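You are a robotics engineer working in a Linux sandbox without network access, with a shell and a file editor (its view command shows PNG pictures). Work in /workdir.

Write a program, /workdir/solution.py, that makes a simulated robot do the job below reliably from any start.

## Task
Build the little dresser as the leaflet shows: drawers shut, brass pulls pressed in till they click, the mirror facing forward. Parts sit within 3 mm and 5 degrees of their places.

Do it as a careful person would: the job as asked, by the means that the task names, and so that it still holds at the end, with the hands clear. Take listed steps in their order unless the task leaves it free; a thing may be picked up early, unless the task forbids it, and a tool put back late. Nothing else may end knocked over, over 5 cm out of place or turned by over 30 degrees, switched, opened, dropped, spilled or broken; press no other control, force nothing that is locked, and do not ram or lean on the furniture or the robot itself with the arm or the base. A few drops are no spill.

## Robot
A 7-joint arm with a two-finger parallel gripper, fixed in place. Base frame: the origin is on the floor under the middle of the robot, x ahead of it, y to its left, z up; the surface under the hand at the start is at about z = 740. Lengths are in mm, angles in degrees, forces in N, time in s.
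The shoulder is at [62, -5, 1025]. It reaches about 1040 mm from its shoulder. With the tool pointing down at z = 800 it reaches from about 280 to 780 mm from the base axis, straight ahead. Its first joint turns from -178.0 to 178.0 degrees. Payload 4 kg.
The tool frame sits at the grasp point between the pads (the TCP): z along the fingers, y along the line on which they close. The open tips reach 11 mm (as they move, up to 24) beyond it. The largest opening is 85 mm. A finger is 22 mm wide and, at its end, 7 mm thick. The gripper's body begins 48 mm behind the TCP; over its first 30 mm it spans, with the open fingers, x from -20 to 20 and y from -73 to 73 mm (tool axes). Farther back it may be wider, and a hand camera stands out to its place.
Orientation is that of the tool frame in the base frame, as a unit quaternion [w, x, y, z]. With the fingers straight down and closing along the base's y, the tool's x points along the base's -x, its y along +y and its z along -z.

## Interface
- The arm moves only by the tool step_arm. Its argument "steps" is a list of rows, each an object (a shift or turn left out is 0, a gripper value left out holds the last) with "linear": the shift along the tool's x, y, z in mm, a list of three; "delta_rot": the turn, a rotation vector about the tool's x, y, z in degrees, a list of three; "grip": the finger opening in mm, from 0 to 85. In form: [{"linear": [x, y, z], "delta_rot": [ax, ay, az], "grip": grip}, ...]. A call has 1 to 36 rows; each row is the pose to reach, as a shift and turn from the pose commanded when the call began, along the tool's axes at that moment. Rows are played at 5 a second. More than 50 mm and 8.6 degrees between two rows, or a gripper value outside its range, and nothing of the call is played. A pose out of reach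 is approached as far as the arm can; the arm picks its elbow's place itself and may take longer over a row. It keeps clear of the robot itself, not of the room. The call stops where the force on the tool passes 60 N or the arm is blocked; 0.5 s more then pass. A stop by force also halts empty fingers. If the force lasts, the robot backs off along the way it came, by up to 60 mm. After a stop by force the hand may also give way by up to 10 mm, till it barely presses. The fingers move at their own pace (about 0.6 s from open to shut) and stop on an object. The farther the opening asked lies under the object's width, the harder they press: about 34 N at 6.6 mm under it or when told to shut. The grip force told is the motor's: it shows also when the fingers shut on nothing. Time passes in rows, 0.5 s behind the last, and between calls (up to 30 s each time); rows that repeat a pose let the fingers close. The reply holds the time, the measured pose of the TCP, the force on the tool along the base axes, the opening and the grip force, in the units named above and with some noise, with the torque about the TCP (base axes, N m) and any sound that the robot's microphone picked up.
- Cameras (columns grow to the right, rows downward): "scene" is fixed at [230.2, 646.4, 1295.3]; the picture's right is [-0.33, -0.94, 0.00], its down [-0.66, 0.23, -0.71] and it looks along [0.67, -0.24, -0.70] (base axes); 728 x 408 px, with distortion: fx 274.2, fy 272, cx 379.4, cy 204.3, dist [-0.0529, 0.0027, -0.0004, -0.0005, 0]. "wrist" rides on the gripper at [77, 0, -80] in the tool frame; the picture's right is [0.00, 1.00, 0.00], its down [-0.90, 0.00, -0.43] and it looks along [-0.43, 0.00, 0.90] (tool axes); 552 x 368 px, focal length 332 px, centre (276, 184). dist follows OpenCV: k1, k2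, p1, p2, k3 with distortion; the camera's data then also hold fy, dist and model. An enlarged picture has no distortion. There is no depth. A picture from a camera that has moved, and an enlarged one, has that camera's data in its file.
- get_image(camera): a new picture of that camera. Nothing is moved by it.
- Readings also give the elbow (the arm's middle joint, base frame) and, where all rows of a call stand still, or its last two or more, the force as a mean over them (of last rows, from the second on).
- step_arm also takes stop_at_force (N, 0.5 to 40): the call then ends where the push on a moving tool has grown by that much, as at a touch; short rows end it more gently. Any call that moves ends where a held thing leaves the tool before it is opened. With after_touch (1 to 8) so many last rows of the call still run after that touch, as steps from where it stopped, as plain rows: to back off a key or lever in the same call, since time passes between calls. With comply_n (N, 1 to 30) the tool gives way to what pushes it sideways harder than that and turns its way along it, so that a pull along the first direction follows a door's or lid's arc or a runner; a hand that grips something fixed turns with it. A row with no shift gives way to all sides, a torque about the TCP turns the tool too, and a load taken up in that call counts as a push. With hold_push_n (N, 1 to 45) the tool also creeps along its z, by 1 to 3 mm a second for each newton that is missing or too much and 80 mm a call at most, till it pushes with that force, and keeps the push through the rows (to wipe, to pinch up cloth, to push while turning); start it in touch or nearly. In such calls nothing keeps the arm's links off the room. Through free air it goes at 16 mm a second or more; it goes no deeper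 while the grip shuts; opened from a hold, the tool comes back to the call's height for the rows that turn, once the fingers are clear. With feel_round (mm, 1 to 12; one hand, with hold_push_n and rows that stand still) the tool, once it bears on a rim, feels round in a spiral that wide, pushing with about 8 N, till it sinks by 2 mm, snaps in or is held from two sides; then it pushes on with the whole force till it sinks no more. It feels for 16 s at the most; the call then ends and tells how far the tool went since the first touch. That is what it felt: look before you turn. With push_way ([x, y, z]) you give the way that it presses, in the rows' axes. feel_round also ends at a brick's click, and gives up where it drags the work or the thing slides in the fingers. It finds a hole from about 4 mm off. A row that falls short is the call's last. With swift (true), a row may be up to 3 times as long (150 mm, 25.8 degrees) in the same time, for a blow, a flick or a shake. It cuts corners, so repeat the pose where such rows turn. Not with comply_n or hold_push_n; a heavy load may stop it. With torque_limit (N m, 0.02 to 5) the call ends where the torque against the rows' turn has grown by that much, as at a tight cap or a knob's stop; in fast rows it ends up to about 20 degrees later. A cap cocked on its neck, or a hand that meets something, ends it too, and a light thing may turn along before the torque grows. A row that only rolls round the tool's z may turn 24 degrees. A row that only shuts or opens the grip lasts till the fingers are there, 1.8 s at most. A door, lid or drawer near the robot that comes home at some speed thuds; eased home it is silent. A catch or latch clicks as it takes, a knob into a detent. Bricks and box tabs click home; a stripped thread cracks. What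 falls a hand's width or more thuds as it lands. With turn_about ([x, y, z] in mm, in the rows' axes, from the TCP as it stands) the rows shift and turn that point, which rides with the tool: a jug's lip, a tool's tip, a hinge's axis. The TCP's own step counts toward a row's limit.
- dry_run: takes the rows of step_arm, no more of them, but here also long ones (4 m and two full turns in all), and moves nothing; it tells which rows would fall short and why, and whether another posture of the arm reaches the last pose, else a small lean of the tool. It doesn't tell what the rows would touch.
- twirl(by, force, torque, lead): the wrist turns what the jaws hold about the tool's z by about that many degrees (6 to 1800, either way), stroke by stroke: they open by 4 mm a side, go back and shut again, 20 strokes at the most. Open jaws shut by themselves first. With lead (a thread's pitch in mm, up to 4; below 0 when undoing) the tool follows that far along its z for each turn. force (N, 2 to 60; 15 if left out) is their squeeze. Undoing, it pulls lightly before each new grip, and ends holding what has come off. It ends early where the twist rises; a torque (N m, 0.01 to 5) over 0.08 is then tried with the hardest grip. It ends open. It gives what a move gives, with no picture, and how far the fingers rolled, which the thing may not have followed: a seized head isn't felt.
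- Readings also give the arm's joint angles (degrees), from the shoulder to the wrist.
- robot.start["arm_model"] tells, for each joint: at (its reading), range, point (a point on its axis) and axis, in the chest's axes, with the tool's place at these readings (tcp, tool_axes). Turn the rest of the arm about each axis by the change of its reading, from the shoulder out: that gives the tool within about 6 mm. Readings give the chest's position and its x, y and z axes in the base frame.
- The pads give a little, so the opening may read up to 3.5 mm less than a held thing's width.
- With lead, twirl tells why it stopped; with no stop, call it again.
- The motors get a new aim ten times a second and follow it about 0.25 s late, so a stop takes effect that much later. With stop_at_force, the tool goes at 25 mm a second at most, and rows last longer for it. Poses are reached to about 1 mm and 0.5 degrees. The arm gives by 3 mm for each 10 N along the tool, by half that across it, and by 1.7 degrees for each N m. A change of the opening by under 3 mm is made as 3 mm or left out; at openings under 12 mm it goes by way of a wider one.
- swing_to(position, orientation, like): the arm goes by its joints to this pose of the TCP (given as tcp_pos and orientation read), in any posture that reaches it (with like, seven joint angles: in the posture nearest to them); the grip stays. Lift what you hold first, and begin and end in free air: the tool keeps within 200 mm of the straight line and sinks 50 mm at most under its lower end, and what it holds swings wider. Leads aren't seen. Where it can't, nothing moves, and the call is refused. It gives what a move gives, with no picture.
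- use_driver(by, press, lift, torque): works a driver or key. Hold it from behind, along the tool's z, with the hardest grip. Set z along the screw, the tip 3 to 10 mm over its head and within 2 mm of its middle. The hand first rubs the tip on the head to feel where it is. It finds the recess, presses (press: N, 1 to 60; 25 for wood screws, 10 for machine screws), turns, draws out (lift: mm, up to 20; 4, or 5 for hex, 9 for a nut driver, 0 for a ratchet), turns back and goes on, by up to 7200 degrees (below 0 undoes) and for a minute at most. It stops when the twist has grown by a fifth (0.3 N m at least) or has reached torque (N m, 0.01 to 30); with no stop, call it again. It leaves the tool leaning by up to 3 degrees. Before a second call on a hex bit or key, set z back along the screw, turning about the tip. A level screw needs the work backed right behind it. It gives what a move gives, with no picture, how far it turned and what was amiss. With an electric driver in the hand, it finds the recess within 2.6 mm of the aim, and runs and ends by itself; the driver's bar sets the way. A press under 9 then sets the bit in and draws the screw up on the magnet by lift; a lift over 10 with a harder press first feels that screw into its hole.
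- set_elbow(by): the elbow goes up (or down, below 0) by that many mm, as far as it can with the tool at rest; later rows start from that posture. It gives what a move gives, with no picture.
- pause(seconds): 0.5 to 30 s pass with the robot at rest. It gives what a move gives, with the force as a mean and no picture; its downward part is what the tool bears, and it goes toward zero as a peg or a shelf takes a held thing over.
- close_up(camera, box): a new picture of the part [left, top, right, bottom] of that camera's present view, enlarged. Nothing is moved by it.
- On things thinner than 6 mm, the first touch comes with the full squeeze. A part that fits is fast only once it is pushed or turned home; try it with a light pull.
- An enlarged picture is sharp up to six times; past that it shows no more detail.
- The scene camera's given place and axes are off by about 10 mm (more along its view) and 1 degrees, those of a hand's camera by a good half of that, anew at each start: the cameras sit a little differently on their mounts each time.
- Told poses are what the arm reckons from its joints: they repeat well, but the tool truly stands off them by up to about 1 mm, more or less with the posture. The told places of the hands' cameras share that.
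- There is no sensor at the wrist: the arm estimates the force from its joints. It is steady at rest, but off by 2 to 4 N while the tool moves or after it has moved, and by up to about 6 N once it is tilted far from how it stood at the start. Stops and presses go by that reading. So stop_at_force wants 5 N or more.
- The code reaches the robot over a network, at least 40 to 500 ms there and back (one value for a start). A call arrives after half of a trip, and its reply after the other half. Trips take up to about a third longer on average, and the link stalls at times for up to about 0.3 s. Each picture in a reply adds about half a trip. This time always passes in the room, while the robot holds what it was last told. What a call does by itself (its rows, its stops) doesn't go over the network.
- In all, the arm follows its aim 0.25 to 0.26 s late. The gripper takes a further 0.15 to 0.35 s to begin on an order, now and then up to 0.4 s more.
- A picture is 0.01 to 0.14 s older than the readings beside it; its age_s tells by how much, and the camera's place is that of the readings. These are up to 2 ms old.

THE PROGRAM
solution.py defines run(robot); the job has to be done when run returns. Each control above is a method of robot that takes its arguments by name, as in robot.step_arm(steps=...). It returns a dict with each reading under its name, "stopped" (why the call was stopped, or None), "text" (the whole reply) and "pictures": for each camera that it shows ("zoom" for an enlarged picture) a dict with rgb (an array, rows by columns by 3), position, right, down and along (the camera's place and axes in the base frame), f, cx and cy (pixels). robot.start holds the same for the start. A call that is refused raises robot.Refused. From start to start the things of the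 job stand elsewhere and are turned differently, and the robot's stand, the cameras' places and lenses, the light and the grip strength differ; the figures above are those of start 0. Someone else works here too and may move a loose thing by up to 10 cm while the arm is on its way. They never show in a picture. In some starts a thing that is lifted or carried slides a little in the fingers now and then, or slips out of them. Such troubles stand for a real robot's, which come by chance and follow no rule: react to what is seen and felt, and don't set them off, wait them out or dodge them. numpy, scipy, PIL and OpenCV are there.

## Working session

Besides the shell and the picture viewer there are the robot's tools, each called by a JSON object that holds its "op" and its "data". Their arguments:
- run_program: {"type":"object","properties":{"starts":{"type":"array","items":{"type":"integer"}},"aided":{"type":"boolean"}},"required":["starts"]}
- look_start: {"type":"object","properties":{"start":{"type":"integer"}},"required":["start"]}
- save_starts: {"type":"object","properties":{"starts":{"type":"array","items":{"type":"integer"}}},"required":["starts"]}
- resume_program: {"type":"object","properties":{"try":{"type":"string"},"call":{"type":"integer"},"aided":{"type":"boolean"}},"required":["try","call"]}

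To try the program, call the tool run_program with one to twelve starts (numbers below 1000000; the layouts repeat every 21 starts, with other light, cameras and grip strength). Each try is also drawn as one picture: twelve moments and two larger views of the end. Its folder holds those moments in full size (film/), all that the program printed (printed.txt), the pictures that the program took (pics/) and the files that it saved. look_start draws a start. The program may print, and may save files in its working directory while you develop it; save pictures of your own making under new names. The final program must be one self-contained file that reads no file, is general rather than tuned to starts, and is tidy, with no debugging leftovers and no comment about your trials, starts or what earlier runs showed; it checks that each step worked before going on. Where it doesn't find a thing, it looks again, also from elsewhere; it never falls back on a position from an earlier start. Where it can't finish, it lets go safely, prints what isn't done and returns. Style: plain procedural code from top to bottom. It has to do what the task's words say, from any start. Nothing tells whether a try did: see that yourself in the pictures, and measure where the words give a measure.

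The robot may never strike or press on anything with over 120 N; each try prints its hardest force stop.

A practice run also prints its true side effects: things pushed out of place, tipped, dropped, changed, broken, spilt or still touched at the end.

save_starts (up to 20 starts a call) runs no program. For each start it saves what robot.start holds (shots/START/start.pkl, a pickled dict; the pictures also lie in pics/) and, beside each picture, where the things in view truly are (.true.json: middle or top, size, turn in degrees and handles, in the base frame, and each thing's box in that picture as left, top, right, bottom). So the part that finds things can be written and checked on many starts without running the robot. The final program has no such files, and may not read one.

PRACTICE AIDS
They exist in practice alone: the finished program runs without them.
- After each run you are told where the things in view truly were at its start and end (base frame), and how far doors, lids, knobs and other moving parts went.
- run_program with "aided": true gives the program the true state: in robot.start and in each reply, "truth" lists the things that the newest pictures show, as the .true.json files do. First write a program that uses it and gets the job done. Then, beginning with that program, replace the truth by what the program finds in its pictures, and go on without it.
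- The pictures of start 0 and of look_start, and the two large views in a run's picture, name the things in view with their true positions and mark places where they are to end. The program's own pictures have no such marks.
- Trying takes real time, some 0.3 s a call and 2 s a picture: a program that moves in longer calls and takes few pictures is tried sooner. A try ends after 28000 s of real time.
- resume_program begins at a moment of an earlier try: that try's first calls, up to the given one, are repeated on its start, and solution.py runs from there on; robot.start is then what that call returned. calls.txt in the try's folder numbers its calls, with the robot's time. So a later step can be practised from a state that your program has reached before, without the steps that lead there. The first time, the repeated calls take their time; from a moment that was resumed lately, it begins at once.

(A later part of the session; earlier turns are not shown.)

```bash
cd /workdir && cat src/c_arm.py
```

```text
# ---------------------------------------------------------------- the arm and its ways

UPPER_ARM, FOREARM, HAND = 420.8, 314.4, 309.5
LOWEST = np.array([-175, -126, -175, 12, -175, -117, -175])
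HIGHEST = np.array([175, 126, 175, 145, 175, 117, 175])
MAST = np.array([-110, 175])
SWIVELS = np.arange(-80.0, 81, 10)
MOUNT = shift(77, 0, -80) @ turn(y=-25.5) @ turn(z=90)

state = SimpleNamespace()


def begin(robot):
    """Sets up what the program knows at the start."""
    state.robot = robot
    state.reply = robot.start
    state.aim = measured()
    state.opening = 85
    state.shoulder = np.array(robot.start["chest position"]) + (60, 0, 0)
    state.table = 740.0
    state.camera_error = np.eye(4)
    state.unseen = 220
    state.poses = {}
    state.riders = {"plinth": {}, **deepcopy(STOCK)}
    state.sounds = ""
    state.held = None
    state.grasp = None
    state.random = np.random.default_rng(0)


def measured():
    w, x, y, z = state.reply["orientation"]
    return pose(state.reply["tcp_pos"], Rotation.from_quat((x, y, z, w)).as_rotvec(degrees=True))


def tips(opening):
    """How far the finger tips stand out beyond the TCP."""
    return np.sqrt(57.15 ** 2 - (opening / 2 - 5.5) ** 2) - 32.7


def hand_boxes(opening):
    pad, tip = opening / 2, tips(opening)
    boxes = (block(-20, 20, -73, 73, -78, tip - 62, GREY) + block(-30, 30, -66, 66, -100, -78, GREY)
             + block(-38, 38, -38, 38, -160, -100, GREY) + block(-46, 46, -46, 46, -355, -160, GREY)
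             + block(0, 88, -46, 46, -170, -128, GREY) + block(-56, -30, -22, 22, -122, -80, GREY))
    for side in (-1, 1):
        boxes += (block(-11, 11, side * pad, side * (pad + 8), tip - 20, tip, GREY)
                  + block(-13.5, 13.5, side * pad, side * (pad + 20), tip - 38, tip - 20, GREY)
                  + block(-19.5, 19.5, side * pad, side * min(pad + 42, 74), tip - 62, tip - 38, GREY))
    return np.array(boxes + block(38, 100, -22, 22, -115, -68, GREY))


def about(axis, angles):
    return Rotation.from_euler(axis, np.reshape(angles, (-1, 1))).as_matrix()


def links(joints):
    """The axes of the upper arm and of the forearm for rows of joint angles."""
    q = np.radians(np.atleast_2d(joints)).T
    upper = about("z", q[0]) @ about("y", q[1])
    return upper, upper @ about("z", -q[2]) @ about("y", q[3])


def tool_at(joints):
    """The tool's poses for rows of joint angles."""
    q = np.radians(np.atleast_2d(joints)).T
    upper, fore = links(joints)
    hand = fore @ about("z", -q[4]) @ about("y", q[5]) @ about("z", np.pi - q[6])
    tools = np.tile(np.eye(4), (len(hand), 1, 1))
    tools[:, :3, :3] = hand
    tools[:, :3, 3] = state.shoulder + (UPPER_ARM * upper + FOREARM * fore + HAND * hand)[:, :, 2]
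    return tools


def off_mast(joints):
    """How far the arm's middle line stays from the mast on the robot's stand."""
    upper, fore = links(joints)
    elbow = UPPER_ARM * upper[:, None, :2, 2]
    shares = np.linspace(0, 1, 9)[:, None]
    line = np.concatenate([shares * elbow, elbow + shares * FOREARM * fore[:, None, :2, 2]], 1)
    return np.linalg.norm(line - MAST, axis=2).min(1)


def joints_for(tool):
    """The joint angles for a pose, a row for each swivel, and their margins to the limits."""
    wrist = tool[:3, 3] - HAND * tool[:3, 2] - state.shoulder
    bend = (wrist @ wrist - UPPER_ARM ** 2 - FOREARM ** 2) / (2 * UPPER_ARM * FOREARM)
    q3 = np.radians(SWIVELS)
    q4 = np.full(len(q3), np.arccos(np.clip(bend, -1, 1)))
    x, y = FOREARM * np.sin(q4) * np.cos(q3), -FOREARM * np.sin(q4) * np.sin(q3)
    z = UPPER_ARM + FOREARM * np.cos(q4)
    out = np.sqrt(np.maximum(x ** 2 + z ** 2 - wrist[2] ** 2, 0))
    q2 = np.arctan2(out, wrist[2]) - np.arctan2(x, z)
    q1 = np.arctan2(wrist[1], wrist[0]) - np.arctan2(y, out)
    shoulder = np.degrees([q1, q2, q3, q4]).T
    hand = links(shoulder)[1].transpose(0, 2, 1) @ tool[:3, :3]
    q5 = -np.arctan2(hand[:, 1, 2], hand[:, 0, 2])
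    q6 = np.arccos(np.clip(hand[:, 2, 2], -1, 1))
    q7 = np.arctan2(hand[:, 2, 1], hand[:, 2, 0])
    joints = np.c_[shoulder, np.degrees([q5, q6, q7]).T]
    margin = np.minimum.reduce([np.minimum(joints - LOWEST, HIGHEST - joints).min(1), joints[:, 5],
                                (out - 100) / 4, (off_mast(joints) - 90) / 2])
    return joints, margin - 30 * max(bend - 1, 0)


def posture(*tools):
    """The joint angles for the first pose, in the swivel that suits all the poses, and its ease."""
    joints, margins = zip(*(joints_for(tool) for tool in tools))
    ease = np.minimum(np.min(margins, 0), 25) - 0.08 * np.abs(SWIVELS)
    ease[np.ptp(joints, axis=0).max(1) > 120] = -99
    best = ease.argmax()
    return joints[0][best], ease[best]


def solids(frames, boxes):
    """The middles, axes and half sizes of the boxes at each of the frames."""
    frames = np.reshape(frames, (-1, 4, 4))
    low, high = boxes[:, 0:6:2], boxes[:, 1:6:2]
    middles = (low + high) / 2 @ frames[:, :3, :3].transpose(0, 2, 1) + frames[:, None, :3, 3]
    return (middles.reshape(-1, 3), np.repeat(frames[:, :3, :3], len(boxes), 0),
            np.tile((high - low) / 2, (len(frames), 1)))


def obstacles(without=()):
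    """The table, the robot's foot and all known things but the held one."""
    fixed = block(*(state.shoulder[[0, 0, 1, 1]] + (-60, 60, -60, 60)), 0, 1090, GREY)
    if "table" not in without:
        fixed += block(-2000, 2000, -2000, 2000, 0, state.table + state.unseen, GREY)
    found = [solids(np.eye(4), np.array(fixed))]
    found += [solids(frame, BOXES[kind_of(name)]) for name, frame in state.poses.items()
              if name != state.held and name not in without]
    return [np.concatenate(column) for column in zip(*found)]


def clearance(frames, boxes, others):
    """For each frame, how far the boxes stay from the other solids; told up to 40 mm."""
    middle, axes, half = solids(frames, boxes)
    gaps = np.full(len(middle), 40.0)
    local = np.einsum("ijk,jkl->ijl", middle[:, None] - others[0], others[1])
    rough = np.linalg.norm(np.maximum(np.abs(local) - others[2], 0), axis=2)
    i, j = np.nonzero(rough - np.linalg.norm(half, axis=1)[:, None] < 40)
    own = axes[i].transpose(0, 2, 1) @ others[1][j]
    plain = np.broadcast_to(np.eye(3), own.shape)
    across = np.cross(own[:, :, None], plain[:, None]).reshape(-1, 9, 3)
    across /= np.maximum(np.linalg.norm(across, axis=2, keepdims=True), 1e-3)
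    ways = np.concatenate([own, plain, across], 1)
    room = (np.abs(ways @ local[i, j, :, None]) - np.abs(ways) @ others[2][j, :, None]
            - np.abs(ways @ own.transpose(0, 2, 1)) @ half[i, :, None])
    np.minimum.at(gaps, i, room.max((1, 2)))
    return gaps.reshape(-1, len(boxes)).min(1)


def room_along(tools, others):
    """The clearance of the hand and of what it holds at each of these poses."""
    gaps = clearance(tools, hand_boxes(state.opening), others)
    if state.held:
        gaps = np.minimum(gaps, clearance(tools @ state.grasp, BOXES[kind_of(state.held)], others))
    return gaps


def heed(reply, aim):
    """Takes in the reply to a move; tells whether the move ran to its end."""
    state.reply = reply
    state.sounds += str(reply.get("heard", ""))
    state.aim = measured() if reply["stopped"] else aim
    return not reply["stopped"]


def settle():
    heed(state.robot.pause(seconds=0.6), state.aim)


def grip(opening):
    """Opens or shuts the fingers with the tool at rest; tells how wide they stand then."""
    heed(state.robot.step_arm(steps=3 * [{"grip": opening}]), state.aim)
    state.opening = max(opening, state.reply["gripper_width"])
    return state.reply["gripper_width"]


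def slide(goal, pace=20.0, **options):
    """Moves the tool straight to a pose, `pace` mm a row; tells whether nothing stopped it."""
    while True:
        by = offset(state.aim, goal)
        count = int(max(np.linalg.norm(by[:3]) / pace, np.linalg.norm(by[3:]) / 4) + 1)
        shares = np.minimum(np.arange(1, min(count, 33) + 3), min(count, 33)) / count
        rows = [{"linear": list(share * by[:3]), "delta_rot": list(share * by[3:])}
                for share in shares]
        if not heed(state.robot.step_arm(steps=rows, **options), moved(state.aim, shares[-1] * by)):
            return False
        if count <= 33:
            return True


def waypoint(tool, height, reach):
    """The pose raised to a height and drawn in to a reach."""
    result = tool.copy()
    out = tool[:2, 3] - state.shoulder[:2]
    result[:2, 3] -= out * max(1 - reach / np.linalg.norm(out), 0)
    result[2, 3] = max(tool[2, 3], height)
    return result


def route(start, end):
    """Postures that lead from one to the other, as clear of all things as can be."""
    others = obstacles()
    ends = tool_at([start, end])
    gaps = room_along(ends, others)
    routes = [[start, end]]
    for height, reach in product((930, 1000, 1070, 1140, 1210), (800, 600, 500, 420)):
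        raised = []
        for joints, tool in zip((start, end), ends):
            options, margins = joints_for(waypoint(tool, height, reach))
            cost = np.abs(options - joints).max(1) - 3 * np.minimum(margins, 10)
            raised.append([options[cost.argmin()]] if margins[cost.argmin()] > 3 else [])
        routes += [[start, *raised[0], *raised[1], end]] if all(raised) else []
        routes += [[start, *one, end] for one in raised if one]
    routes += [[start, np.r_[(start[0] + end[0]) / 2, 20, 0, 80, 0, 70, (start[6] + end[6]) / 2], end]]
    routes.sort(key=lambda way: np.linalg.norm(np.diff(way, axis=0), axis=1).sum())
    best, best_share = None, 0.1
    for way in routes:
        path = np.concatenate([np.linspace(a, b, int(np.abs(b - a).max() / 2.5) + 3)
                               for a, b in zip(way, way[1:])])
        if off_mast(path).min() < min(88, off_mast(start)[0] - 5):
            continue
        tools = tool_at(path)
        gone = np.linalg.norm(tools[:, None, :3, 3] - ends[:, :3, 3], axis=2)
        need = np.clip((0.7 * gaps + 0.15 * gone).min(1), 3, 35)
        share = (room_along(tools, others) / need).min()
        if share > best_share:
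            best, best_share = way, share
        if share >= 1:
            break
    return best


def swing(tool, joints):
    """Moves to a nearby pose by the joints, or else straight."""
    x, y, z, w = Rotation.from_matrix(tool[:3, :3]).as_quat()
    try:
        reply = state.robot.swing_to(position=list(tool[:3, 3]), orientation=[w, x, y, z],
                                     like=list(joints))
        arrived = heed(reply, tool)
    except state.robot.Refused:
        arrived = slide(tool)
    if not arrived:
        raise Trouble(f"the arm was stopped on its way: {state.reply['stopped']}")


def travel(goal, *later):
    """Takes the tool through free air to a pose, in a posture that also reaches the later ones.

    Tells whether there was a clear way.
    """
    end, ease = posture(goal, *later)
    way = route(np.array(state.reply["joint angles"]), end) if ease > 0 else None
    if way is None:
        return False
    stops = []
    for a, b in zip(way, way[1:]):
        count = int(np.ceil(np.abs((b - a) / (40, 30, 40, 40, 40, 40, 90)).max() - 0.05))
        stops += list(np.linspace(a, b, count + 1)[1:])
    for joints in stops[:-1]:
        swing(tool_at(joints)[0], joints)
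    swing(goal, end)
    settle()
    return True
```

```bash
cd /workdir && cat src/d_sight.py
```

```text
# ---------------------------------------------------------------- seeing

# Each colour as a line of points (log red/green, log green/blue), with the table's grey at zero.
HUES = {GREY: [(-0.01, 0), (0.03, 0.04)], GREEN: [(-0.11, 0.06), (-0.45, 0.25)],
        RED: [(0.36, 0.1), (0.58, 0.3), (0.68, 0.6), (0.85, 1.4)],
        PALE: [(0.17, 0.26), (0.27, 0.42), (0.36, 0.4), (0.42, 0.6)],
        PURPLE: [(0.4, -0.15), (1.2, -0.3)], BRASS: [(0.17, 0.6), (0.3, 1.0), (0.45, 1.7)]}


def colour_table():
    """How likely each colour is, over a grid of hues in steps of 0.02 from -1."""
    grid = np.stack(np.meshgrid(*2 * [np.arange(150) * 0.02 - 1], indexing="ij"), 2)
    distance = []
    for line in HUES.values():
        points = np.concatenate([np.linspace(a, b, 20) for a, b in zip(line, line[1:])])
        distance.append(np.linalg.norm((grid[:, :, None] - points) * (1, 0.7), axis=3).min(2))
    likely = np.exp((np.min(distance, 0) - distance) / 0.025)
    likely /= likely.sum(0)
    return np.stack([*likely, np.full((150, 150), 0.5)], 2).astype(np.float32)


def box_edges(boxes):
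    """Points on the outer edges and colour borders: places, ways, ways out, and edge numbers."""
    def colour_at(points):
        inside = ((points[:, None] > boxes[:, 0:6:2]) & (points[:, None] < boxes[:, 1:6:2])).all(2)
        return np.where(inside.any(1), boxes[inside.argmax(1), 6], -1)

    found = []
    for box, axis, i, j in product(boxes, range(3), (0, 1), (0, 1)):
        u, v = (axis + 1) % 3, (axis + 2) % 3
        low, high = box[2 * axis] + 1, box[2 * axis + 1] - 1
        count = int((high - low) / 1.5)
        points = np.zeros((max(count, 0), 3))
        points[:, axis] = low + (np.arange(count) + 0.5) / max(count, 1) * (high - low)
        points[:, u], points[:, v] = box[2 * u + i], box[2 * v + j]
        corners = np.array([0.3 * (a * np.eye(3)[u] + b * np.eye(3)[v])
                            for a, b in product((-1, 1), repeat=2)])
        around = np.array([colour_at(points + corner) for corner in corners])
        filled = (around >= 0).sum(0)
        keep = (filled == 1) | ((filled < 4) & (around > box[6]).any(0))
        found.append(np.c_[points, np.tile(np.eye(3)[axis], (len(points), 1)),
                           (around < 0).T @ corners][keep])
    points, ways, outward = np.split(np.concatenate(found), 3, axis=1)
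    numbers = np.unique(np.c_[points * (1 - ways), outward].round(1), axis=0, return_inverse=True)[1]
    return points, ways, outward, numbers.ravel()


COLOUR_TABLE = colour_table()
EDGES = {kind: box_edges(boxes) for kind, boxes in BOXES.items()}


def hues(rgb):
    logs = np.log(cv2.GaussianBlur(rgb.astype(np.float32), (0, 0), 0.7) + 6)
    return logs[..., :2] - logs[..., 1:]


def white_of(rgb):
    """The hue of the grey things in a picture."""
    all_hues = hues(rgb)[rgb.min(2) > 50]
    white = np.array([0, 0.05])
    for width in (0.12, 0.08, 0.05):
        white = np.median(all_hues[np.abs(all_hues - white).max(1) < width], 0)
    return white


def project(view, points):
    """The pixels of points that are given in the camera's frame."""
    return view.centre + view.focus * points[..., :2] / np.maximum(points[..., 2:], 1)


def view_of(shot):
    """A picture with its camera, its colours and its gradients; the fingers are blanked out."""
    told = pose(shot["position"])
    told[:3, :3] = Rotation.from_matrix(np.c_[shot["right"], shot["down"], shot["along"]]).as_matrix()
    view = SimpleNamespace(told=told, tool=told @ inverse(MOUNT), focus=shot["f"], rgb=shot["rgb"],
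                           centre=np.array([shot["cx"], shot["cy"]]) - 0.5)
    covered = np.zeros(view.rgb.shape[:2], np.uint8)
    for box in hand_boxes(state.reply["gripper_width"]):
        if box[4] > -60:
            corners = apply(inverse(MOUNT @ state.camera_error), list(product(*box[:6].reshape(3, 2))))
            cv2.fillConvexPoly(covered, cv2.convexHull(project(view, corners).astype(np.int32)), 1)
    view.free = cv2.dilate(covered, np.ones((7, 7), np.uint8)) == 0
    view.free[[0, 1, -2, -1]] = view.free[:, [0, 1, -2, -1]] = False
    cells = np.clip((hues(view.rgb) - state.white + 1.01) / 0.02, 0, 149).astype(int)
    view.colours = COLOUR_TABLE[cells[..., 0], cells[..., 1]]
    view.colours[~view.free] = 0.4
    smooth = cv2.GaussianBlur(view.rgb.astype(np.float32), (0, 0), 0.6)
    level = cv2.GaussianBlur(smooth.mean(2), (0, 0), 6)[..., None] + 25
    view.slopes = [cv2.Scharr(smooth, -1, *order) / 32 / level * view.free[..., None]
                   for order in ((1, 0), (0, 1))]
    return view


def look(box=None):
    """A view from the hand camera, or an enlarged part of it."""
    if box is None:
        view = view_of(state.robot.get_image(camera="wrist")["pictures"]["wrist"])
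    else:
        view = view_of(state.robot.close_up(camera="wrist", box=box)["pictures"]["zoom"])
    state.aim = view.tool
    if state.held:
        state.poses[state.held] = view.tool @ state.grasp
    return view


def camera_of(view):
    return view.told @ state.camera_error


def pixels_of(view, points):
    return project(view, apply(inverse(camera_of(view)), points))


def pixel_index(view, pixels):
    """Row and column of the nearest pixels; those outside fall on the blanked border."""
    spots = np.clip(np.rint(pixels), 0, np.array(view.free.shape[::-1]) - 1).astype(int)
    return spots[..., 1], spots[..., 0]


def cast(eye, points, things):
    """Where rays from the eye through the points first hit (1 is at the point), and what colour."""
    rays = points - eye
    first = np.where(rays[:, 2] < 0, (state.table - 2 - eye[2]) / np.minimum(rays[:, 2], -1e-6), 1e6)
    colour = np.full(len(rays), GREY)
    for name, frame in things.items():
        boxes = BOXES[kind_of(name)]
        start, ways = apply(inverse(frame), eye), rays @ frame[:3, :3] + 1e-9
        low, high = ((boxes[:, i:6:2] - start) / ways[:, None] for i in (0, 1))
        enter, leave = np.minimum(low, high).max(2), np.maximum(low, high).min(2)
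        enter[(enter >= leave) | (enter < 0)] = np.inf
        nearer = enter.min(1) < first
        first[nearer], colour[nearer] = enter.min(1)[nearer], boxes[enter.argmin(1), 6][nearer]
    return first, colour


def things_near(point, distance=260):
    return {name: frame for name, frame in state.poses.items()
            if np.linalg.norm(frame[:2, 3] - point[:2]) < distance or name == state.held}


def edge_lines(name, things, view, reach):
    """Short search lines across those edges of one of the things that should show in a view.

    Along each line, `evidence` tells how well an edge between the expected colours shows.
    """
    points, ways, outward, numbers = EDGES[kind_of(name)]
    camera, frame = camera_of(view), things[name]
    seen = apply(inverse(camera) @ frame, points)
    pixels = project(view, seen)
    along = project(view, apply(inverse(camera) @ frame, points + ways)) - pixels
    length = np.linalg.norm(along, axis=1) + 1e-9
    spaced = np.diff(np.floor(np.cumsum(np.minimum(length * 1.5 / 5, 1))), prepend=0) > 0
    keep = np.nonzero(spaced & view.free[pixel_index(view, pixels)] & (seen[:, 2] > 30))[0]
    keep = keep[cast(camera[:3, 3], apply(frame, (points + outward)[keep]), things)[0] > 0.999]
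    if len(keep) < 4:
        return None
    seen, pixels, along = seen[keep], pixels[keep], along[keep] / length[keep, None]
    edge = numbers[keep] + 1000 * list(things).index(name)
    normal = along[:, ::-1] * (-1, 1)

    probes = pixels + np.array([-3.5, -1.2, 1.2, 3.5])[:, None, None] * normal
    rays = np.c_[(probes.reshape(-1, 2) - view.centre) / view.focus, np.ones(4 * len(keep))]
    beyond_a, a, b, beyond_b = cast(camera[:3, 3], apply(camera, rays), things)[1].reshape(4, -1)
    stride = 0.5 if reach <= 8 else 1.0
    steps = np.arange(-int(reach), int(reach) + 0.1, stride)
    spots = (pixels[:, None] + steps[:, None] * normal[:, None]).astype(np.float32)
    gx, gy = (sum(cv2.remap(slope, (spots + by * along[:, None]).astype(np.float32), None,
                            cv2.INTER_LINEAR) for by in (-1.5, 0, 1.5)) / 3 for slope in view.slopes)
    across = np.linalg.norm(gx * normal[:, None, :1] + gy * normal[:, None, 1:], axis=2)
    strength = across ** 3 / ((gx ** 2 + gy ** 2).sum(2) + 1e-6)
    before, after = (pixel_index(view, spots + by * normal[:, None]) for by in (-2, 2))
    a0, a1, b0, b1 = (view.colours[(*at, colour[:, None])] for colour in (a, b) for at in (before, after))
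    border = np.maximum(a0 * (1 - a1) * (a != GREY)[:, None], b1 * (1 - b0) * (b != GREY)[:, None])
    agreement = np.where((a == b)[:, None], 0.5 * np.maximum(a0, a1), border)
    evidence = strength / (strength + 0.05) * (0.15 + 0.85 * agreement)
    keep = (a != b) | ((a == beyond_a) & (b == beyond_b))
    return SimpleNamespace(view=view, steps=steps, **{key: value[keep] for key, value in dict(
        seen=seen, pixels=pixels, normal=normal, edge=edge,
        strength=strength, evidence=evidence, border=a != b).items()})


def sensitivity(lines, pivot):
    """How many pixels each edge point moves along its line per mm and per degree at the pivot."""
    x, y, z = lines.seen.T
    nx, ny = lines.normal.T
    to_pivot = inverse(pivot) @ camera_of(lines.view)
    way = (np.c_[nx, ny, -(nx * x + ny * y) / z] * (lines.view.focus / z)[:, None]) @ to_pivot[:3, :3].T
    return np.c_[way, np.radians(np.cross(apply(to_pivot, lines.seen), way))]


def nearest_edges(lines, width):
    """For each line the offset of the likeliest edge, and how much it counts."""
    left, middle, right = lines.strength[:, :-2], lines.strength[:, 1:-1], lines.strength[:, 2:]
    worth = lines.evidence[:, 1:-1] * ((middle >= left) & (middle > right))
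    best = np.arange(len(worth)), (worth / (1 + (lines.steps[1:-1] / width) ** 2)).argmax(1)
    fine = 0.5 * (left - right)[best] / np.minimum((left - 2 * middle + right)[best], -1e-9)
    return lines.steps[1:-1][best[1]] + np.clip(fine, -1, 1) * np.diff(lines.steps)[0], worth[best]


def with_riders(name, frame):
    """A thing's pose, with those of the parts that are in it or on it."""
    return {name: frame, **{part: frame @ place for part, place in state.riders.get(name, {}).items()}}


def note(name, frame):
    """Notes where a thing is; what rides on it goes along."""
    state.poses.update(with_riders(name, frame))
    for stand, riders in state.riders.items():
        if name in riders:
            riders[name] = inverse(state.poses[stand]) @ frame


def middle_of(name, frame):
    return apply(frame, EDGES[kind_of(name)][0].mean(0))


def fit(name, frame, views, spread, pivot=None):
    """Fits a thing's edges to the views, from a guess that may be off by `spread` at the pivot.

    Gives the pose, the share of the expected edges that were found there, and the matches.
    """
    pivot = frame if pivot is None else pivot
    spread = np.array(spread, float)
    error = np.zeros(6)

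    def lines_now(scale):
        group = with_riders(name, moved(pivot, error) @ inverse(pivot) @ frame)
        things = {**things_near(frame[:3, 3]), **group}
        doubt = 2.5 * scale * (spread[:3].max() + 1.5 * spread[3:].max())
        found = [edge_lines(part, things, view, np.clip(doubt * view.focus / np.linalg.norm(
            middle_of(part, place) - view.told[:3, 3]), 5, 60))
            for part, place in group.items() for view in views]
        return [(lines, sensitivity(lines, moved(pivot, error))) for lines in found
                if lines and len(lines.seen)]

    for scale in (1, 0.6, 0.3, 0.12):
        trials = state.random.normal(size=(1200, 6)) * spread * scale
        trials[:300] *= 0.3
        score = -0.5 * (((error + trials) / spread) ** 2).sum(1)
        for lines, slope in lines_now(scale):
            moves = slope @ trials.T
            width = np.maximum(0.3 * moves.std(1), 0.8)[:, None, None]
            fade = 1 + ((lines.steps[:, None] - lines.steps) / width) ** 2
            cells = np.rint((moves - lines.steps[0]) / np.diff(lines.steps)[0]).astype(int)
            score += 2 * np.take_along_axis((lines.evidence[:, None] / fade).max(2),
                                            np.clip(cells, 0, len(lines.steps) - 1), 1).sum(0)
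        error += trials[np.argsort(-score)[:4]].mean(0)

    for width in (2.5, 1.5, 1.2):
        matches = [(lines, slope, *nearest_edges(lines, width)) for lines, slope in lines_now(0)]
        if not matches:
            return frame, 0, []
        slope, gap, worth = (np.concatenate(column) for column in list(zip(*matches))[1:])
        scale = np.concatenate([m[0].view.focus / m[0].seen[:, 2] for m in matches])
        noise = np.hypot(0.5, 0.25 * scale)
        # Each edge may be off as a whole, by its rounding or its lighting.
        edge = np.unique(np.concatenate([m[0].edge for m in matches]), return_inverse=True)[1]
        terms = np.c_[slope, np.eye(edge.max() + 1)[edge] * np.hypot(0.2, 0.2 * scale)[:, None]]
        firmness = np.r_[spread ** -2, np.ones(edge.max() + 1)]
        step = np.zeros(6)
        for _ in range(5):
            weight = 4 * worth / (1 + ((gap - slope @ step) / (width * noise)) ** 2) ** 2
            step = np.linalg.solve(terms.T * weight @ terms + np.diag(firmness), terms.T @ (weight * gap)
                                   - firmness * np.pad(error, (0, edge.max() + 1)))[:6]
        error += step
    border = np.concatenate([m[0].border for m in matches])
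    hit = (np.abs(gap - slope @ step) < 2.2 * noise) & (worth > np.where(border, 0.15, 0.08))
    counts = np.where(border, 1, 0.3)
    return moved(pivot, error) @ inverse(pivot) @ frame, counts @ hit / (counts.sum() + 2), matches


def colour_match(name, frame, view, moves=np.zeros((1, 3)), rays=300):
    """How well a view shows the colours of a thing at this pose, for each of some small shifts."""
    things = with_riders(name, frame)
    targets = []
    for part, place in things.items():
        boxes = BOXES[kind_of(part)]
        picks = boxes[state.random.integers(len(boxes), size=rays // len(things))]
        targets.append(apply(place, state.random.uniform(picks[:, 0:6:2] - 8, picks[:, 1:6:2] + 8)))
    targets = np.concatenate(targets)
    colour = cast(camera_of(view)[:3, 3], targets, things)[1]
    middle = middle_of(name, frame)
    pixels = pixels_of(view, targets) + (pixels_of(view, middle + moves) - pixels_of(view, middle))[:, None]
    weight = (colour != GLASS) / np.maximum(np.bincount(colour)[colour], rays / 12)
    return view.colours[(*pixel_index(view, pixels), colour)] @ weight / max(weight.sum(), 2)


def best_view(point, views):
    """The view that shows the surroundings of a point most freely."""
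    ring = point + 70 * np.array(list(product((-1, -0.4, 0.4, 1), (-1, -0.4, 0.4, 1), (0,))))
    return max(views, key=lambda view: view.free[pixel_index(view, pixels_of(view, ring))].mean()
               - np.linalg.norm(view.told[:3, 3] - point) / 3000)


def search(name, views, around, radius):
    """A few poses on the table, best first, at which the views show the colours of a thing."""
    rest = RESTING.get(kind_of(name), np.eye(4))
    middle = middle_of(name, rest)
    group = with_riders(name, rest)
    own = np.setdiff1d(np.concatenate([BOXES[kind_of(part)][:, 6] for part in group]), (GREY, GLASS))
    others = obstacles(without=[*group, "table", "leaflet"])
    square = np.array(list(product(np.linspace(-1, 1, 9), np.linspace(-1, 1, 9), (0,))))
    found = []
    for x, y in product(np.arange(-radius, radius + 1, 50), repeat=2):
        spot = np.array([around[0] + x, around[1] + y, state.table + middle[2]])
        if (not 180 < np.linalg.norm((spot - state.shoulder)[:2]) < 950
                or clearance(shift(*spot), np.array([[-1, 1, -1, 1, -99, 1]]), others) < 0):
            continue
        view = best_view(spot, views)
        at = pixel_index(view, pixels_of(view, spot + max(35, middle[2]) * square))
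        if (view.colours[at][:, own.astype(int)].sum(1) * view.free[at]).mean() > 0.08:
            for yaw in range(0, 360, 10):
                frame = shift(*spot) @ turn(z=yaw) @ shift(*-middle) @ rest
                scores = colour_match(name, frame, view, 24 * square)
                found.append((scores.max(), shift(*24 * square[scores.argmax()]) @ frame))
    distinct = []
    for score, frame in sorted(found, key=lambda entry: -entry[0]):
        if score < 0.55 or len(distinct) == 4:
            break
        if (all(d > 40 or a > 35 for d, a in (apart(frame, other) for other in distinct))
                and clearance(frame, BOXES[kind_of(name)], others) > -12):
            distinct.append(frame)
    return distinct


def face_right_way(name, view):
    """Turns the noted top or pull holder half round if its holes or pins show on the other side."""
    def fitness(frame):
        if name == "top":
            holes = pixels_of(view, apply(frame, list(product((-72, -68, 68, 72), (35, 39), (20,)))))
            return -view.rgb[pixel_index(view, holes)][view.free[pixel_index(view, holes)], 0].mean()
        heads = apply(frame, list(product((-46, -34, -6, 6, 34, 46), (-10, -7), (16,))))
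        return view.colours[pixel_index(view, pixels_of(view, heads))][:, BRASS].mean()

    if name in ("top", "pull holder"):
        note(name, max(state.poses[name], state.poses[name] @ turn(z=180), key=fitness))


def find(name, views, around, radius):
    """Looks for a thing on the table and notes its pose; tells whether it was found."""
    best_merit, best = 0.9 if name == "leaflet" else 1.25, None
    for frame in search(name, views, around, radius):
        view = best_view(middle_of(name, frame), views)
        for spread in ((6, 6, 2, 0.4, 0.4, 4), (2, 2, 2, 0.4, 0.4, 1.5)):
            frame, share, _ = fit(name, frame, [view], spread)
        merit = share + colour_match(name, frame, view, rays=2000)[0]
        if merit > best_merit:
            best_merit, best = merit, (frame, view)
    if best:
        note(name, best[0])
        face_right_way(name, best[1])
    return best is not None


def pad_middle(view):
    """How far beside the TCP the pads' middle shows, by the lines where rubber and metal meet."""
    opening = state.reply["gripper_width"]
    lines = []
    for side in (-1, 1):
        y, z = np.meshgrid(side * (opening / 2 + np.arange(-1, 4.5, 0.1)),
                           tips(opening) - np.arange(10, 30))
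        pixels = pixels_of(view, apply(view.tool, np.stack([np.full(y.shape, 11), y, z], 2)))
        light = cv2.remap(view.rgb.mean(2), pixels.astype(np.float32), None, cv2.INTER_CUBIC).mean(0)
        lines.append(np.average(y[0], weights=np.maximum(np.gradient(light), 1e-3) ** 3))
    return np.mean(lines)


def solve_camera(sightings, plinth):
    """The camera's error on its mount and the plinth's pose that suit the fits of all views."""
    def misses(x):
        found = []
        for frame, (lines, _, gap, worth) in sightings:
            to_camera = inverse(moved(lines.view.told, x[:6])) @ moved(plinth, x[6:])
            seen = apply(to_camera @ inverse(frame) @ camera_of(lines.view), lines.seen)
            miss = ((project(lines.view, seen) - lines.pixels) * lines.normal).sum(1) - gap
            found.append(miss * np.sqrt(worth))
        return found

    spread = np.array([3, 3, 3, 0.3, 0.3, 0.3, 20, 20, 0.5, 0.03, 0.03, 5])
    x = least_squares(lambda x: np.concatenate([*misses(x), x / spread]), np.zeros(12),
                      loss="soft_l1", f_scale=0.7).x
    return moved(np.eye(4), x[:6]), moved(plinth, x[6:]), max(np.median(np.abs(m)) for m in misses(x))


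def upright(frame):
    return shift(*frame[:3, 3]) @ turn(z=bearing(frame[:3, 0]))


def resting(name, frame):
    """The nearest pose in which the thing rests on the table."""
    return (shift(z=state.table - frame[2, 3]) @ upright(frame)
            @ RESTING.get(kind_of(name), np.eye(4)))
```

```bash
cd /workdir && cat src/e_round.py src/f_plan.py
```

```text
# ---------------------------------------------------------------- looking round

LOOSE = ("plinth", "drawer 1", "drawer 2", "drawer 3", "top", "rack", "post holder", "pull holder",
         "leaflet")


def viewpoint(point, heading, slant, distance):
    """The tool's pose from which the camera looks at a point, `slant` off the vertical."""
    tool = downward(heading, slant + 25.5)
    camera = tool @ MOUNT
    return shift(*(point - distance * camera[:3, 2] - camera[:3, 3])) @ tool


def views_from(tools, most=99):
    """Views from the first of these poses that the arm can get to."""
    views = []
    for tool in tools:
        if (len(views) < most and posture(tool)[1] > 3
                and room_along(tool[None], obstacles())[0] > 20 and travel(tool)):
            views.append(look())
    return views


def views_of(point, distance, most):
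    """A few views of a point from above."""
    outward = bearing(point - state.shoulder)
    return views_from([viewpoint(point, outward + heading, slant, distance) for heading, slant in (
        (0, 0), (50, -10), (0, 20), (-50, -10), (0, -25), (30, 30), (-30, 30), (90, -25))], most)


def survey():
    """Sweeps the camera over the table until all things of the kit are found."""
    views = []
    for azimuths in (np.linspace(-45, 85, 5), np.linspace(-70, 110, 7)):
        for reach, slant, order in ((420, -5, 1), (720, 25, -1)):
            views += views_from([viewpoint(
                apply(turn(z=azimuth), (reach, 0, state.table)) + state.shoulder * (1, 1, 0),
                azimuth, slant, 530) for azimuth in azimuths[::order]])
        missing = [name for name in LOOSE
                   if name not in state.poses and not find(name, views, state.shoulder, 900)]
        if not missing:
            break
    if set(missing) - {"leaflet"}:
        raise Trouble(f"not found: {', '.join(missing)}")
    state.unseen = 0
    return views


def find_again(name):
    """Looks for a thing that is no longer where it was."""
    before = state.poses[name]
    middle = middle_of(name, before)
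    views = []
    for distance, most, radius in ((480, 1, 150), (540, 3, 300)):
        views += views_of(middle, distance, most)
        if views and find(name, views, middle, radius):
            if name == "plinth" and apart(before, state.poses[name])[1] > 90 and len(state.riders[name]) == 0:
                note(name, state.poses[name] @ turn(z=180))
            return
    raise Trouble(f"the {name} is not to be found")


def calibrate():
    """Finds how the camera sits on the hand, from views of the plinth from all sides."""
    for _ in range(3):
        plinth = resting("plinth", state.poses["plinth"])
        outward = bearing(plinth[:3, 3] - state.shoulder)
        views = views_from([viewpoint(
            apply(shift(*plinth[:3, 3]) @ turn(z=outward), (x, y, 0)), outward + heading, slant, distance)
            for heading, slant, distance, x, y in (
                (130, 0, 320, 0, 0), (90, -25, 350, 0, -50), (45, 0, 290, -50, 40),
                (0, 15, 310, 50, -60), (0, -25, 400, 0, 70), (-45, -25, 350, -60, -40),
                (-90, 5, 300, 60, 30), (-130, -15, 330, 0, 0), (-60, -20, 200, -30, -50),
                (0, -20, 190, 50, 40), (60, -20, 200, -40, 50))])
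        sightings = []
        for view in views:
            frame = fit("plinth", plinth, [view], (9, 9, 5, 0.8, 0.8, 1.5))[0]
            frame, share, matches = fit("plinth", frame, [view], (2, 2, 2, 0.5, 0.5, 0.5))
            if share > 0.5:
                sightings.append((frame, matches[0]))
        if len(sightings) >= max(4, len(views) - 1):
            error, plinth, miss = solve_camera(sightings, plinth)
            if miss < 0.6:
                state.camera_error = error
                state.pad_middle = np.median([pad_middle(view) for view in views])
                return note("plinth", resting("plinth", plinth))
        find_again("plinth")
    raise Trouble("the views of the plinth do not agree")


def refine(name, views, spread=(2.5, 2.5, 0.7, 0.15, 0.15, 1)):
    """Measures a thing on the table anew; tells whether it is still about where it was."""
    frame, share, _ = fit(name, resting(name, state.poses[name]), views, spread)
    if share > 0.5:
        note(name, frame)
    return share > 0.5


# ---------------------------------------------------------------- planning

HOVER = 75
STEPS = ("right side", "left side", "back", "drawer 1", "drawer 2", "drawer 3", "top",
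         "pull 1", "pull 2", "pull 3", "post 1", "post 2", "mirror")


def holds(spot, heading, alongs, leans, foot=None):
    """Tool poses in a part's frame, from either end of it, each with its drawbacks as a cost.

    The camera should see the part's near `foot`: how far out and how high that is, and how far
    out the camera has to be for it.
    """
    found = []
    for end, along, lean in product((0, 180), alongs, leans):
        hold = shift(x=along, z=spot[2]) @ downward(0, lean)
        cost = 0.08 * abs(along) + 0.12 * abs(lean)
        if foot:
            camera = hold @ MOUNT
            _, down, ahead = apply(inverse(camera), (foot[0], 0, foot[1]))
            cost += min(max(foot[2] - camera[0, 3], 0)
                        + 2 * max(-np.degrees(down / ahead) - 27, 0), 20)
        found.append((shift(*spot[:2]) @ turn(z=heading + end) @ hold, cost))
    return found


def pull_holds(front, below, leans):
    """Holds on a pull's head: the pads end `front` behind the pin and reach `below` its axis."""
    found = []
    for lean in leans:
        tool = downward(-90, -lean)
        fore, rear = apply(tool, [(-11, 0, tips(16)), (11, 0, tips(16))])
        found.append((shift(y=-front - fore[1], z=-below - rear[2]) @ tool, 0.4 * (lean - leans[0])))
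    return found


def handling(width, opening, lift, holds, hosts, looks, way=(0, 0, 1), turns=((0, 0, 0),), first=None):
    """How a part is handled.

    It is `width` thick between the fingers and comes free of its stand after `lift`.  `hosts`
    tells which parts take it in, and at which of its points.  It goes home against `way`, with a
    look at each of the distances in `looks`, and sits the same after each of the `turns`.
    `first` are the holds for taking it up, where those differ.
    """
    return SimpleNamespace(width=width, opening=opening, lift=lift, holds=holds, hosts=hosts,
                           looks=looks, way=np.array(way), turns=[turn(*by) for by in turns],
                           first=first or holds)


LEANS = range(-40, 41, 5)
EITHER_WAY = ((0, 0, 0), (0, 0, 180))
SIDE = handling(10, 26, 14, holds((0, 4, 128), 90, range(-20, 31, 10), LEANS, (60, 0, 78)),
                {"plinth": (0, 0, 0)}, (40, 19))
HANDLING = {
    "left side": SIDE, "right side": SIDE,
    "back": handling(6, 34, 14, holds((0, 0, 120), 0, range(20, 61, 10), LEANS, (89.5, 0, 107)),
                     {"left side": (-89.5, 0, 128), "right side": (89.5, 0, 128)}, (155, 133),
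                     turns=EITHER_WAY),
    "drawer": handling(9, 25, 40, holds((0, -4.5, 35), 0, range(-20, 21, 10), LEANS[3:-3], (80, 32, 0)),
                       {"left side": (-85, 0, 16), "right side": (85, 0, 16)}, (110,), (0, -1, 0)),
    "top": handling(22, 40, 20, holds((0, 0, 46), 0, (0,), (0,)),
                    {"left side": (-90, 0, 4), "right side": (90, 0, 4)}, (25, 11)),
    "pull": handling(16, 22, 10, pull_holds(1, 7.5, (20, 24, 28, 32)), {"drawer": (0, 0, 0)}, (30, 12),
                     (0, -1, 0), [(0, roll, 0) for roll in (0, -20, 20, -40, 40)],
                     pull_holds(-5, 2.4, (0, 4, 8))),
    "post": handling(12, 26, 12, holds((0, 0, 92), 90, (0,), LEANS, (7.5, 0, 30)),
                     {"top": (0, 0, 12)}, (40, 17), turns=EITHER_WAY),
    "mirror": handling(8, 30, 14, holds((0, 0, 100), 0, range(0, 46, 9), LEANS, (66, 0, 84)),
                       {"post 1": (-70, 0, 70), "post 2": (70, 0, 70)}, (90, 76, 20)),
}


def stand_of(name):
    """The thing that the part waits in or sits on, or else the part itself."""
    return next((stand for stand, riders in state.riders.items() if name in riders), name)


def hosts_of(name):
    hosts = HANDLING[kind_of(name)].hosts
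    return {name.replace("pull", host) if host == "drawer" else host: at for host, at in hosts.items()}


def place_of(name):
    """Where a part belongs, going by where the parts that take it in truly stand."""
    place = upright(state.poses["plinth"]) @ PLACES[name]
    points = np.array([apply(inverse(place) @ state.poses[host] @ inverse(PLACES[host]) @ PLACES[name], at)
                       for host, at in hosts_of(name).items()])
    miss = (points - list(hosts_of(name).values())).mean(0)
    miss[2] = state.table + 22 + PLACES[name][2, 3] - place[2, 3] if "pull" in name else miss[2]
    return place @ pose(miss, (0, 0, bearing(points[-1] - points[0])))


def on_way_in(name, out):
    """The part's pose `out` mm before its place; a drawer floats midway between its runners."""
    return place_of(name) @ shift(*(out * HANDLING[kind_of(name)].way + (0, 0, 2.2 * ("drawer" in name))))


def picking(name, frame, hold):
    """The tool's poses above a part, on it, and with the part lifted."""
    tool = frame @ hold
    return [tool @ shift(z=-HOVER), tool, shift(z=HANDLING[kind_of(name)].lift + 20) @ tool]


def placing(name, hold):
    """The tool's poses before a part's place, on the way in, at home, and drawn back."""
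    tools = [on_way_in(name, share * HANDLING[kind_of(name)].looks[0]) @ hold for share in (1, 0.5, 0)]
    return tools + [tools[-1] @ shift(z=-HOVER)]


def merit_of(name, tools, others, least_room=0.3):
    """How easily and how clear of the other things the hand gets to these poses; 0 at best."""
    ease = posture(*tools)[1]
    if ease < 1:
        return ease - 100
    room = clearance(np.array(tools), hand_boxes(HANDLING[kind_of(name)].opening), others).min()
    return min(ease, 12) - 12 + 2 * (min(room, 5) - 5) - 100 * (room < least_room)


def lane_merit(name, source):
    """How clear of the other things the part is on its way in; 0 at best."""
    frames = [on_way_in(name, out) for out in np.linspace(0, HANDLING[kind_of(name)].looks[0], 12)]
    others = obstacles(without=[source, "plinth", *state.riders["plinth"]])
    room = clearance(np.array(frames), BOXES[kind_of(name)], others).min()
    return min(room - 8, 0) - 100 * (room < 2.5)


def plan(name, source):
    """How best to bring `source` to the place of `name`: with one hold, or else with two."""
    how = HANDLING[kind_of(name)]
    others, own = obstacles(without=[source]), solids(np.eye(4), BOXES[kind_of(name)])
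    takes = [(merit_of(name, picking(name, upright(state.poses[source]), hold), others), cost, hold)
             for hold, cost in how.first if clearance(hold, hand_boxes(0)[-1:], own)[0] > 3]
    puts = [(merit_of(name, placing(name, spin @ hold), others) - 6 * abs(spin[0, 2]),
             cost, hold, spin) for (hold, cost), spin in product(how.holds, how.turns)
            if clearance(hold, hand_boxes(0)[-1:], own)[0] > 3]
    plans = [(take + put - cost, hold, hold, spin)
             for take, cost, first in takes for put, _, hold, spin in puts if hold is first]
    if kind_of(name) in ("pull", "mirror"):
        take, _, first = max(takes, key=lambda entry: entry[0] - entry[1] / 4)
        plans += [(take + put - cost - 14, first, hold, spin)
                  for put, cost, hold, spin in puts if hold[:3, 1] @ first[:3, 1] > 0]
    merit, first, hold, spin = max(plans, key=lambda entry: entry[0])
    return SimpleNamespace(merit=merit + lane_merit(name, source), source=source, first=first,
                           hold=hold, spin=spin)


def choose_part(name):
    """Gives the name to the best of the like parts that are left, and tells the plan for it."""
    left = [part for part in STEPS[STEPS.index(name):] if kind_of(part) == kind_of(name)]
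    best = max((plan(name, part) for part in left), key=lambda one: one.merit)
    for table in (state.poses, *state.riders.values()):
        table.update({b: table.pop(a) for a, b in {name: best.source, best.source: name}.items()
                      if a in table})
    return best


def move_to_stand(name, stand, frame):
    """Notes that a part has left the stand that it was in, and where it is now."""
    state.riders.get(stand_of(name), {}).pop(name, None)
    if stand:
        state.riders[stand][name] = None
    note(name, frame)


def choose_front():
    """The plinth is the same from both sides: makes that one the front which suits the arm."""
    poses, riders = state.poses, state.riders
    merits = {}
    for flip in (0, 180):
        state.poses, state.riders = deepcopy((poses, riders))
        note("plinth", poses["plinth"] @ turn(z=flip))
        merits[flip] = 0
        for name in STEPS:
            merits[flip] += choose_part(name).merit
            move_to_stand(name, "plinth", place_of(name))
    state.poses, state.riders = poses, riders
    note("plinth", poses["plinth"] @ turn(z=max(merits, key=merits.get)))
```

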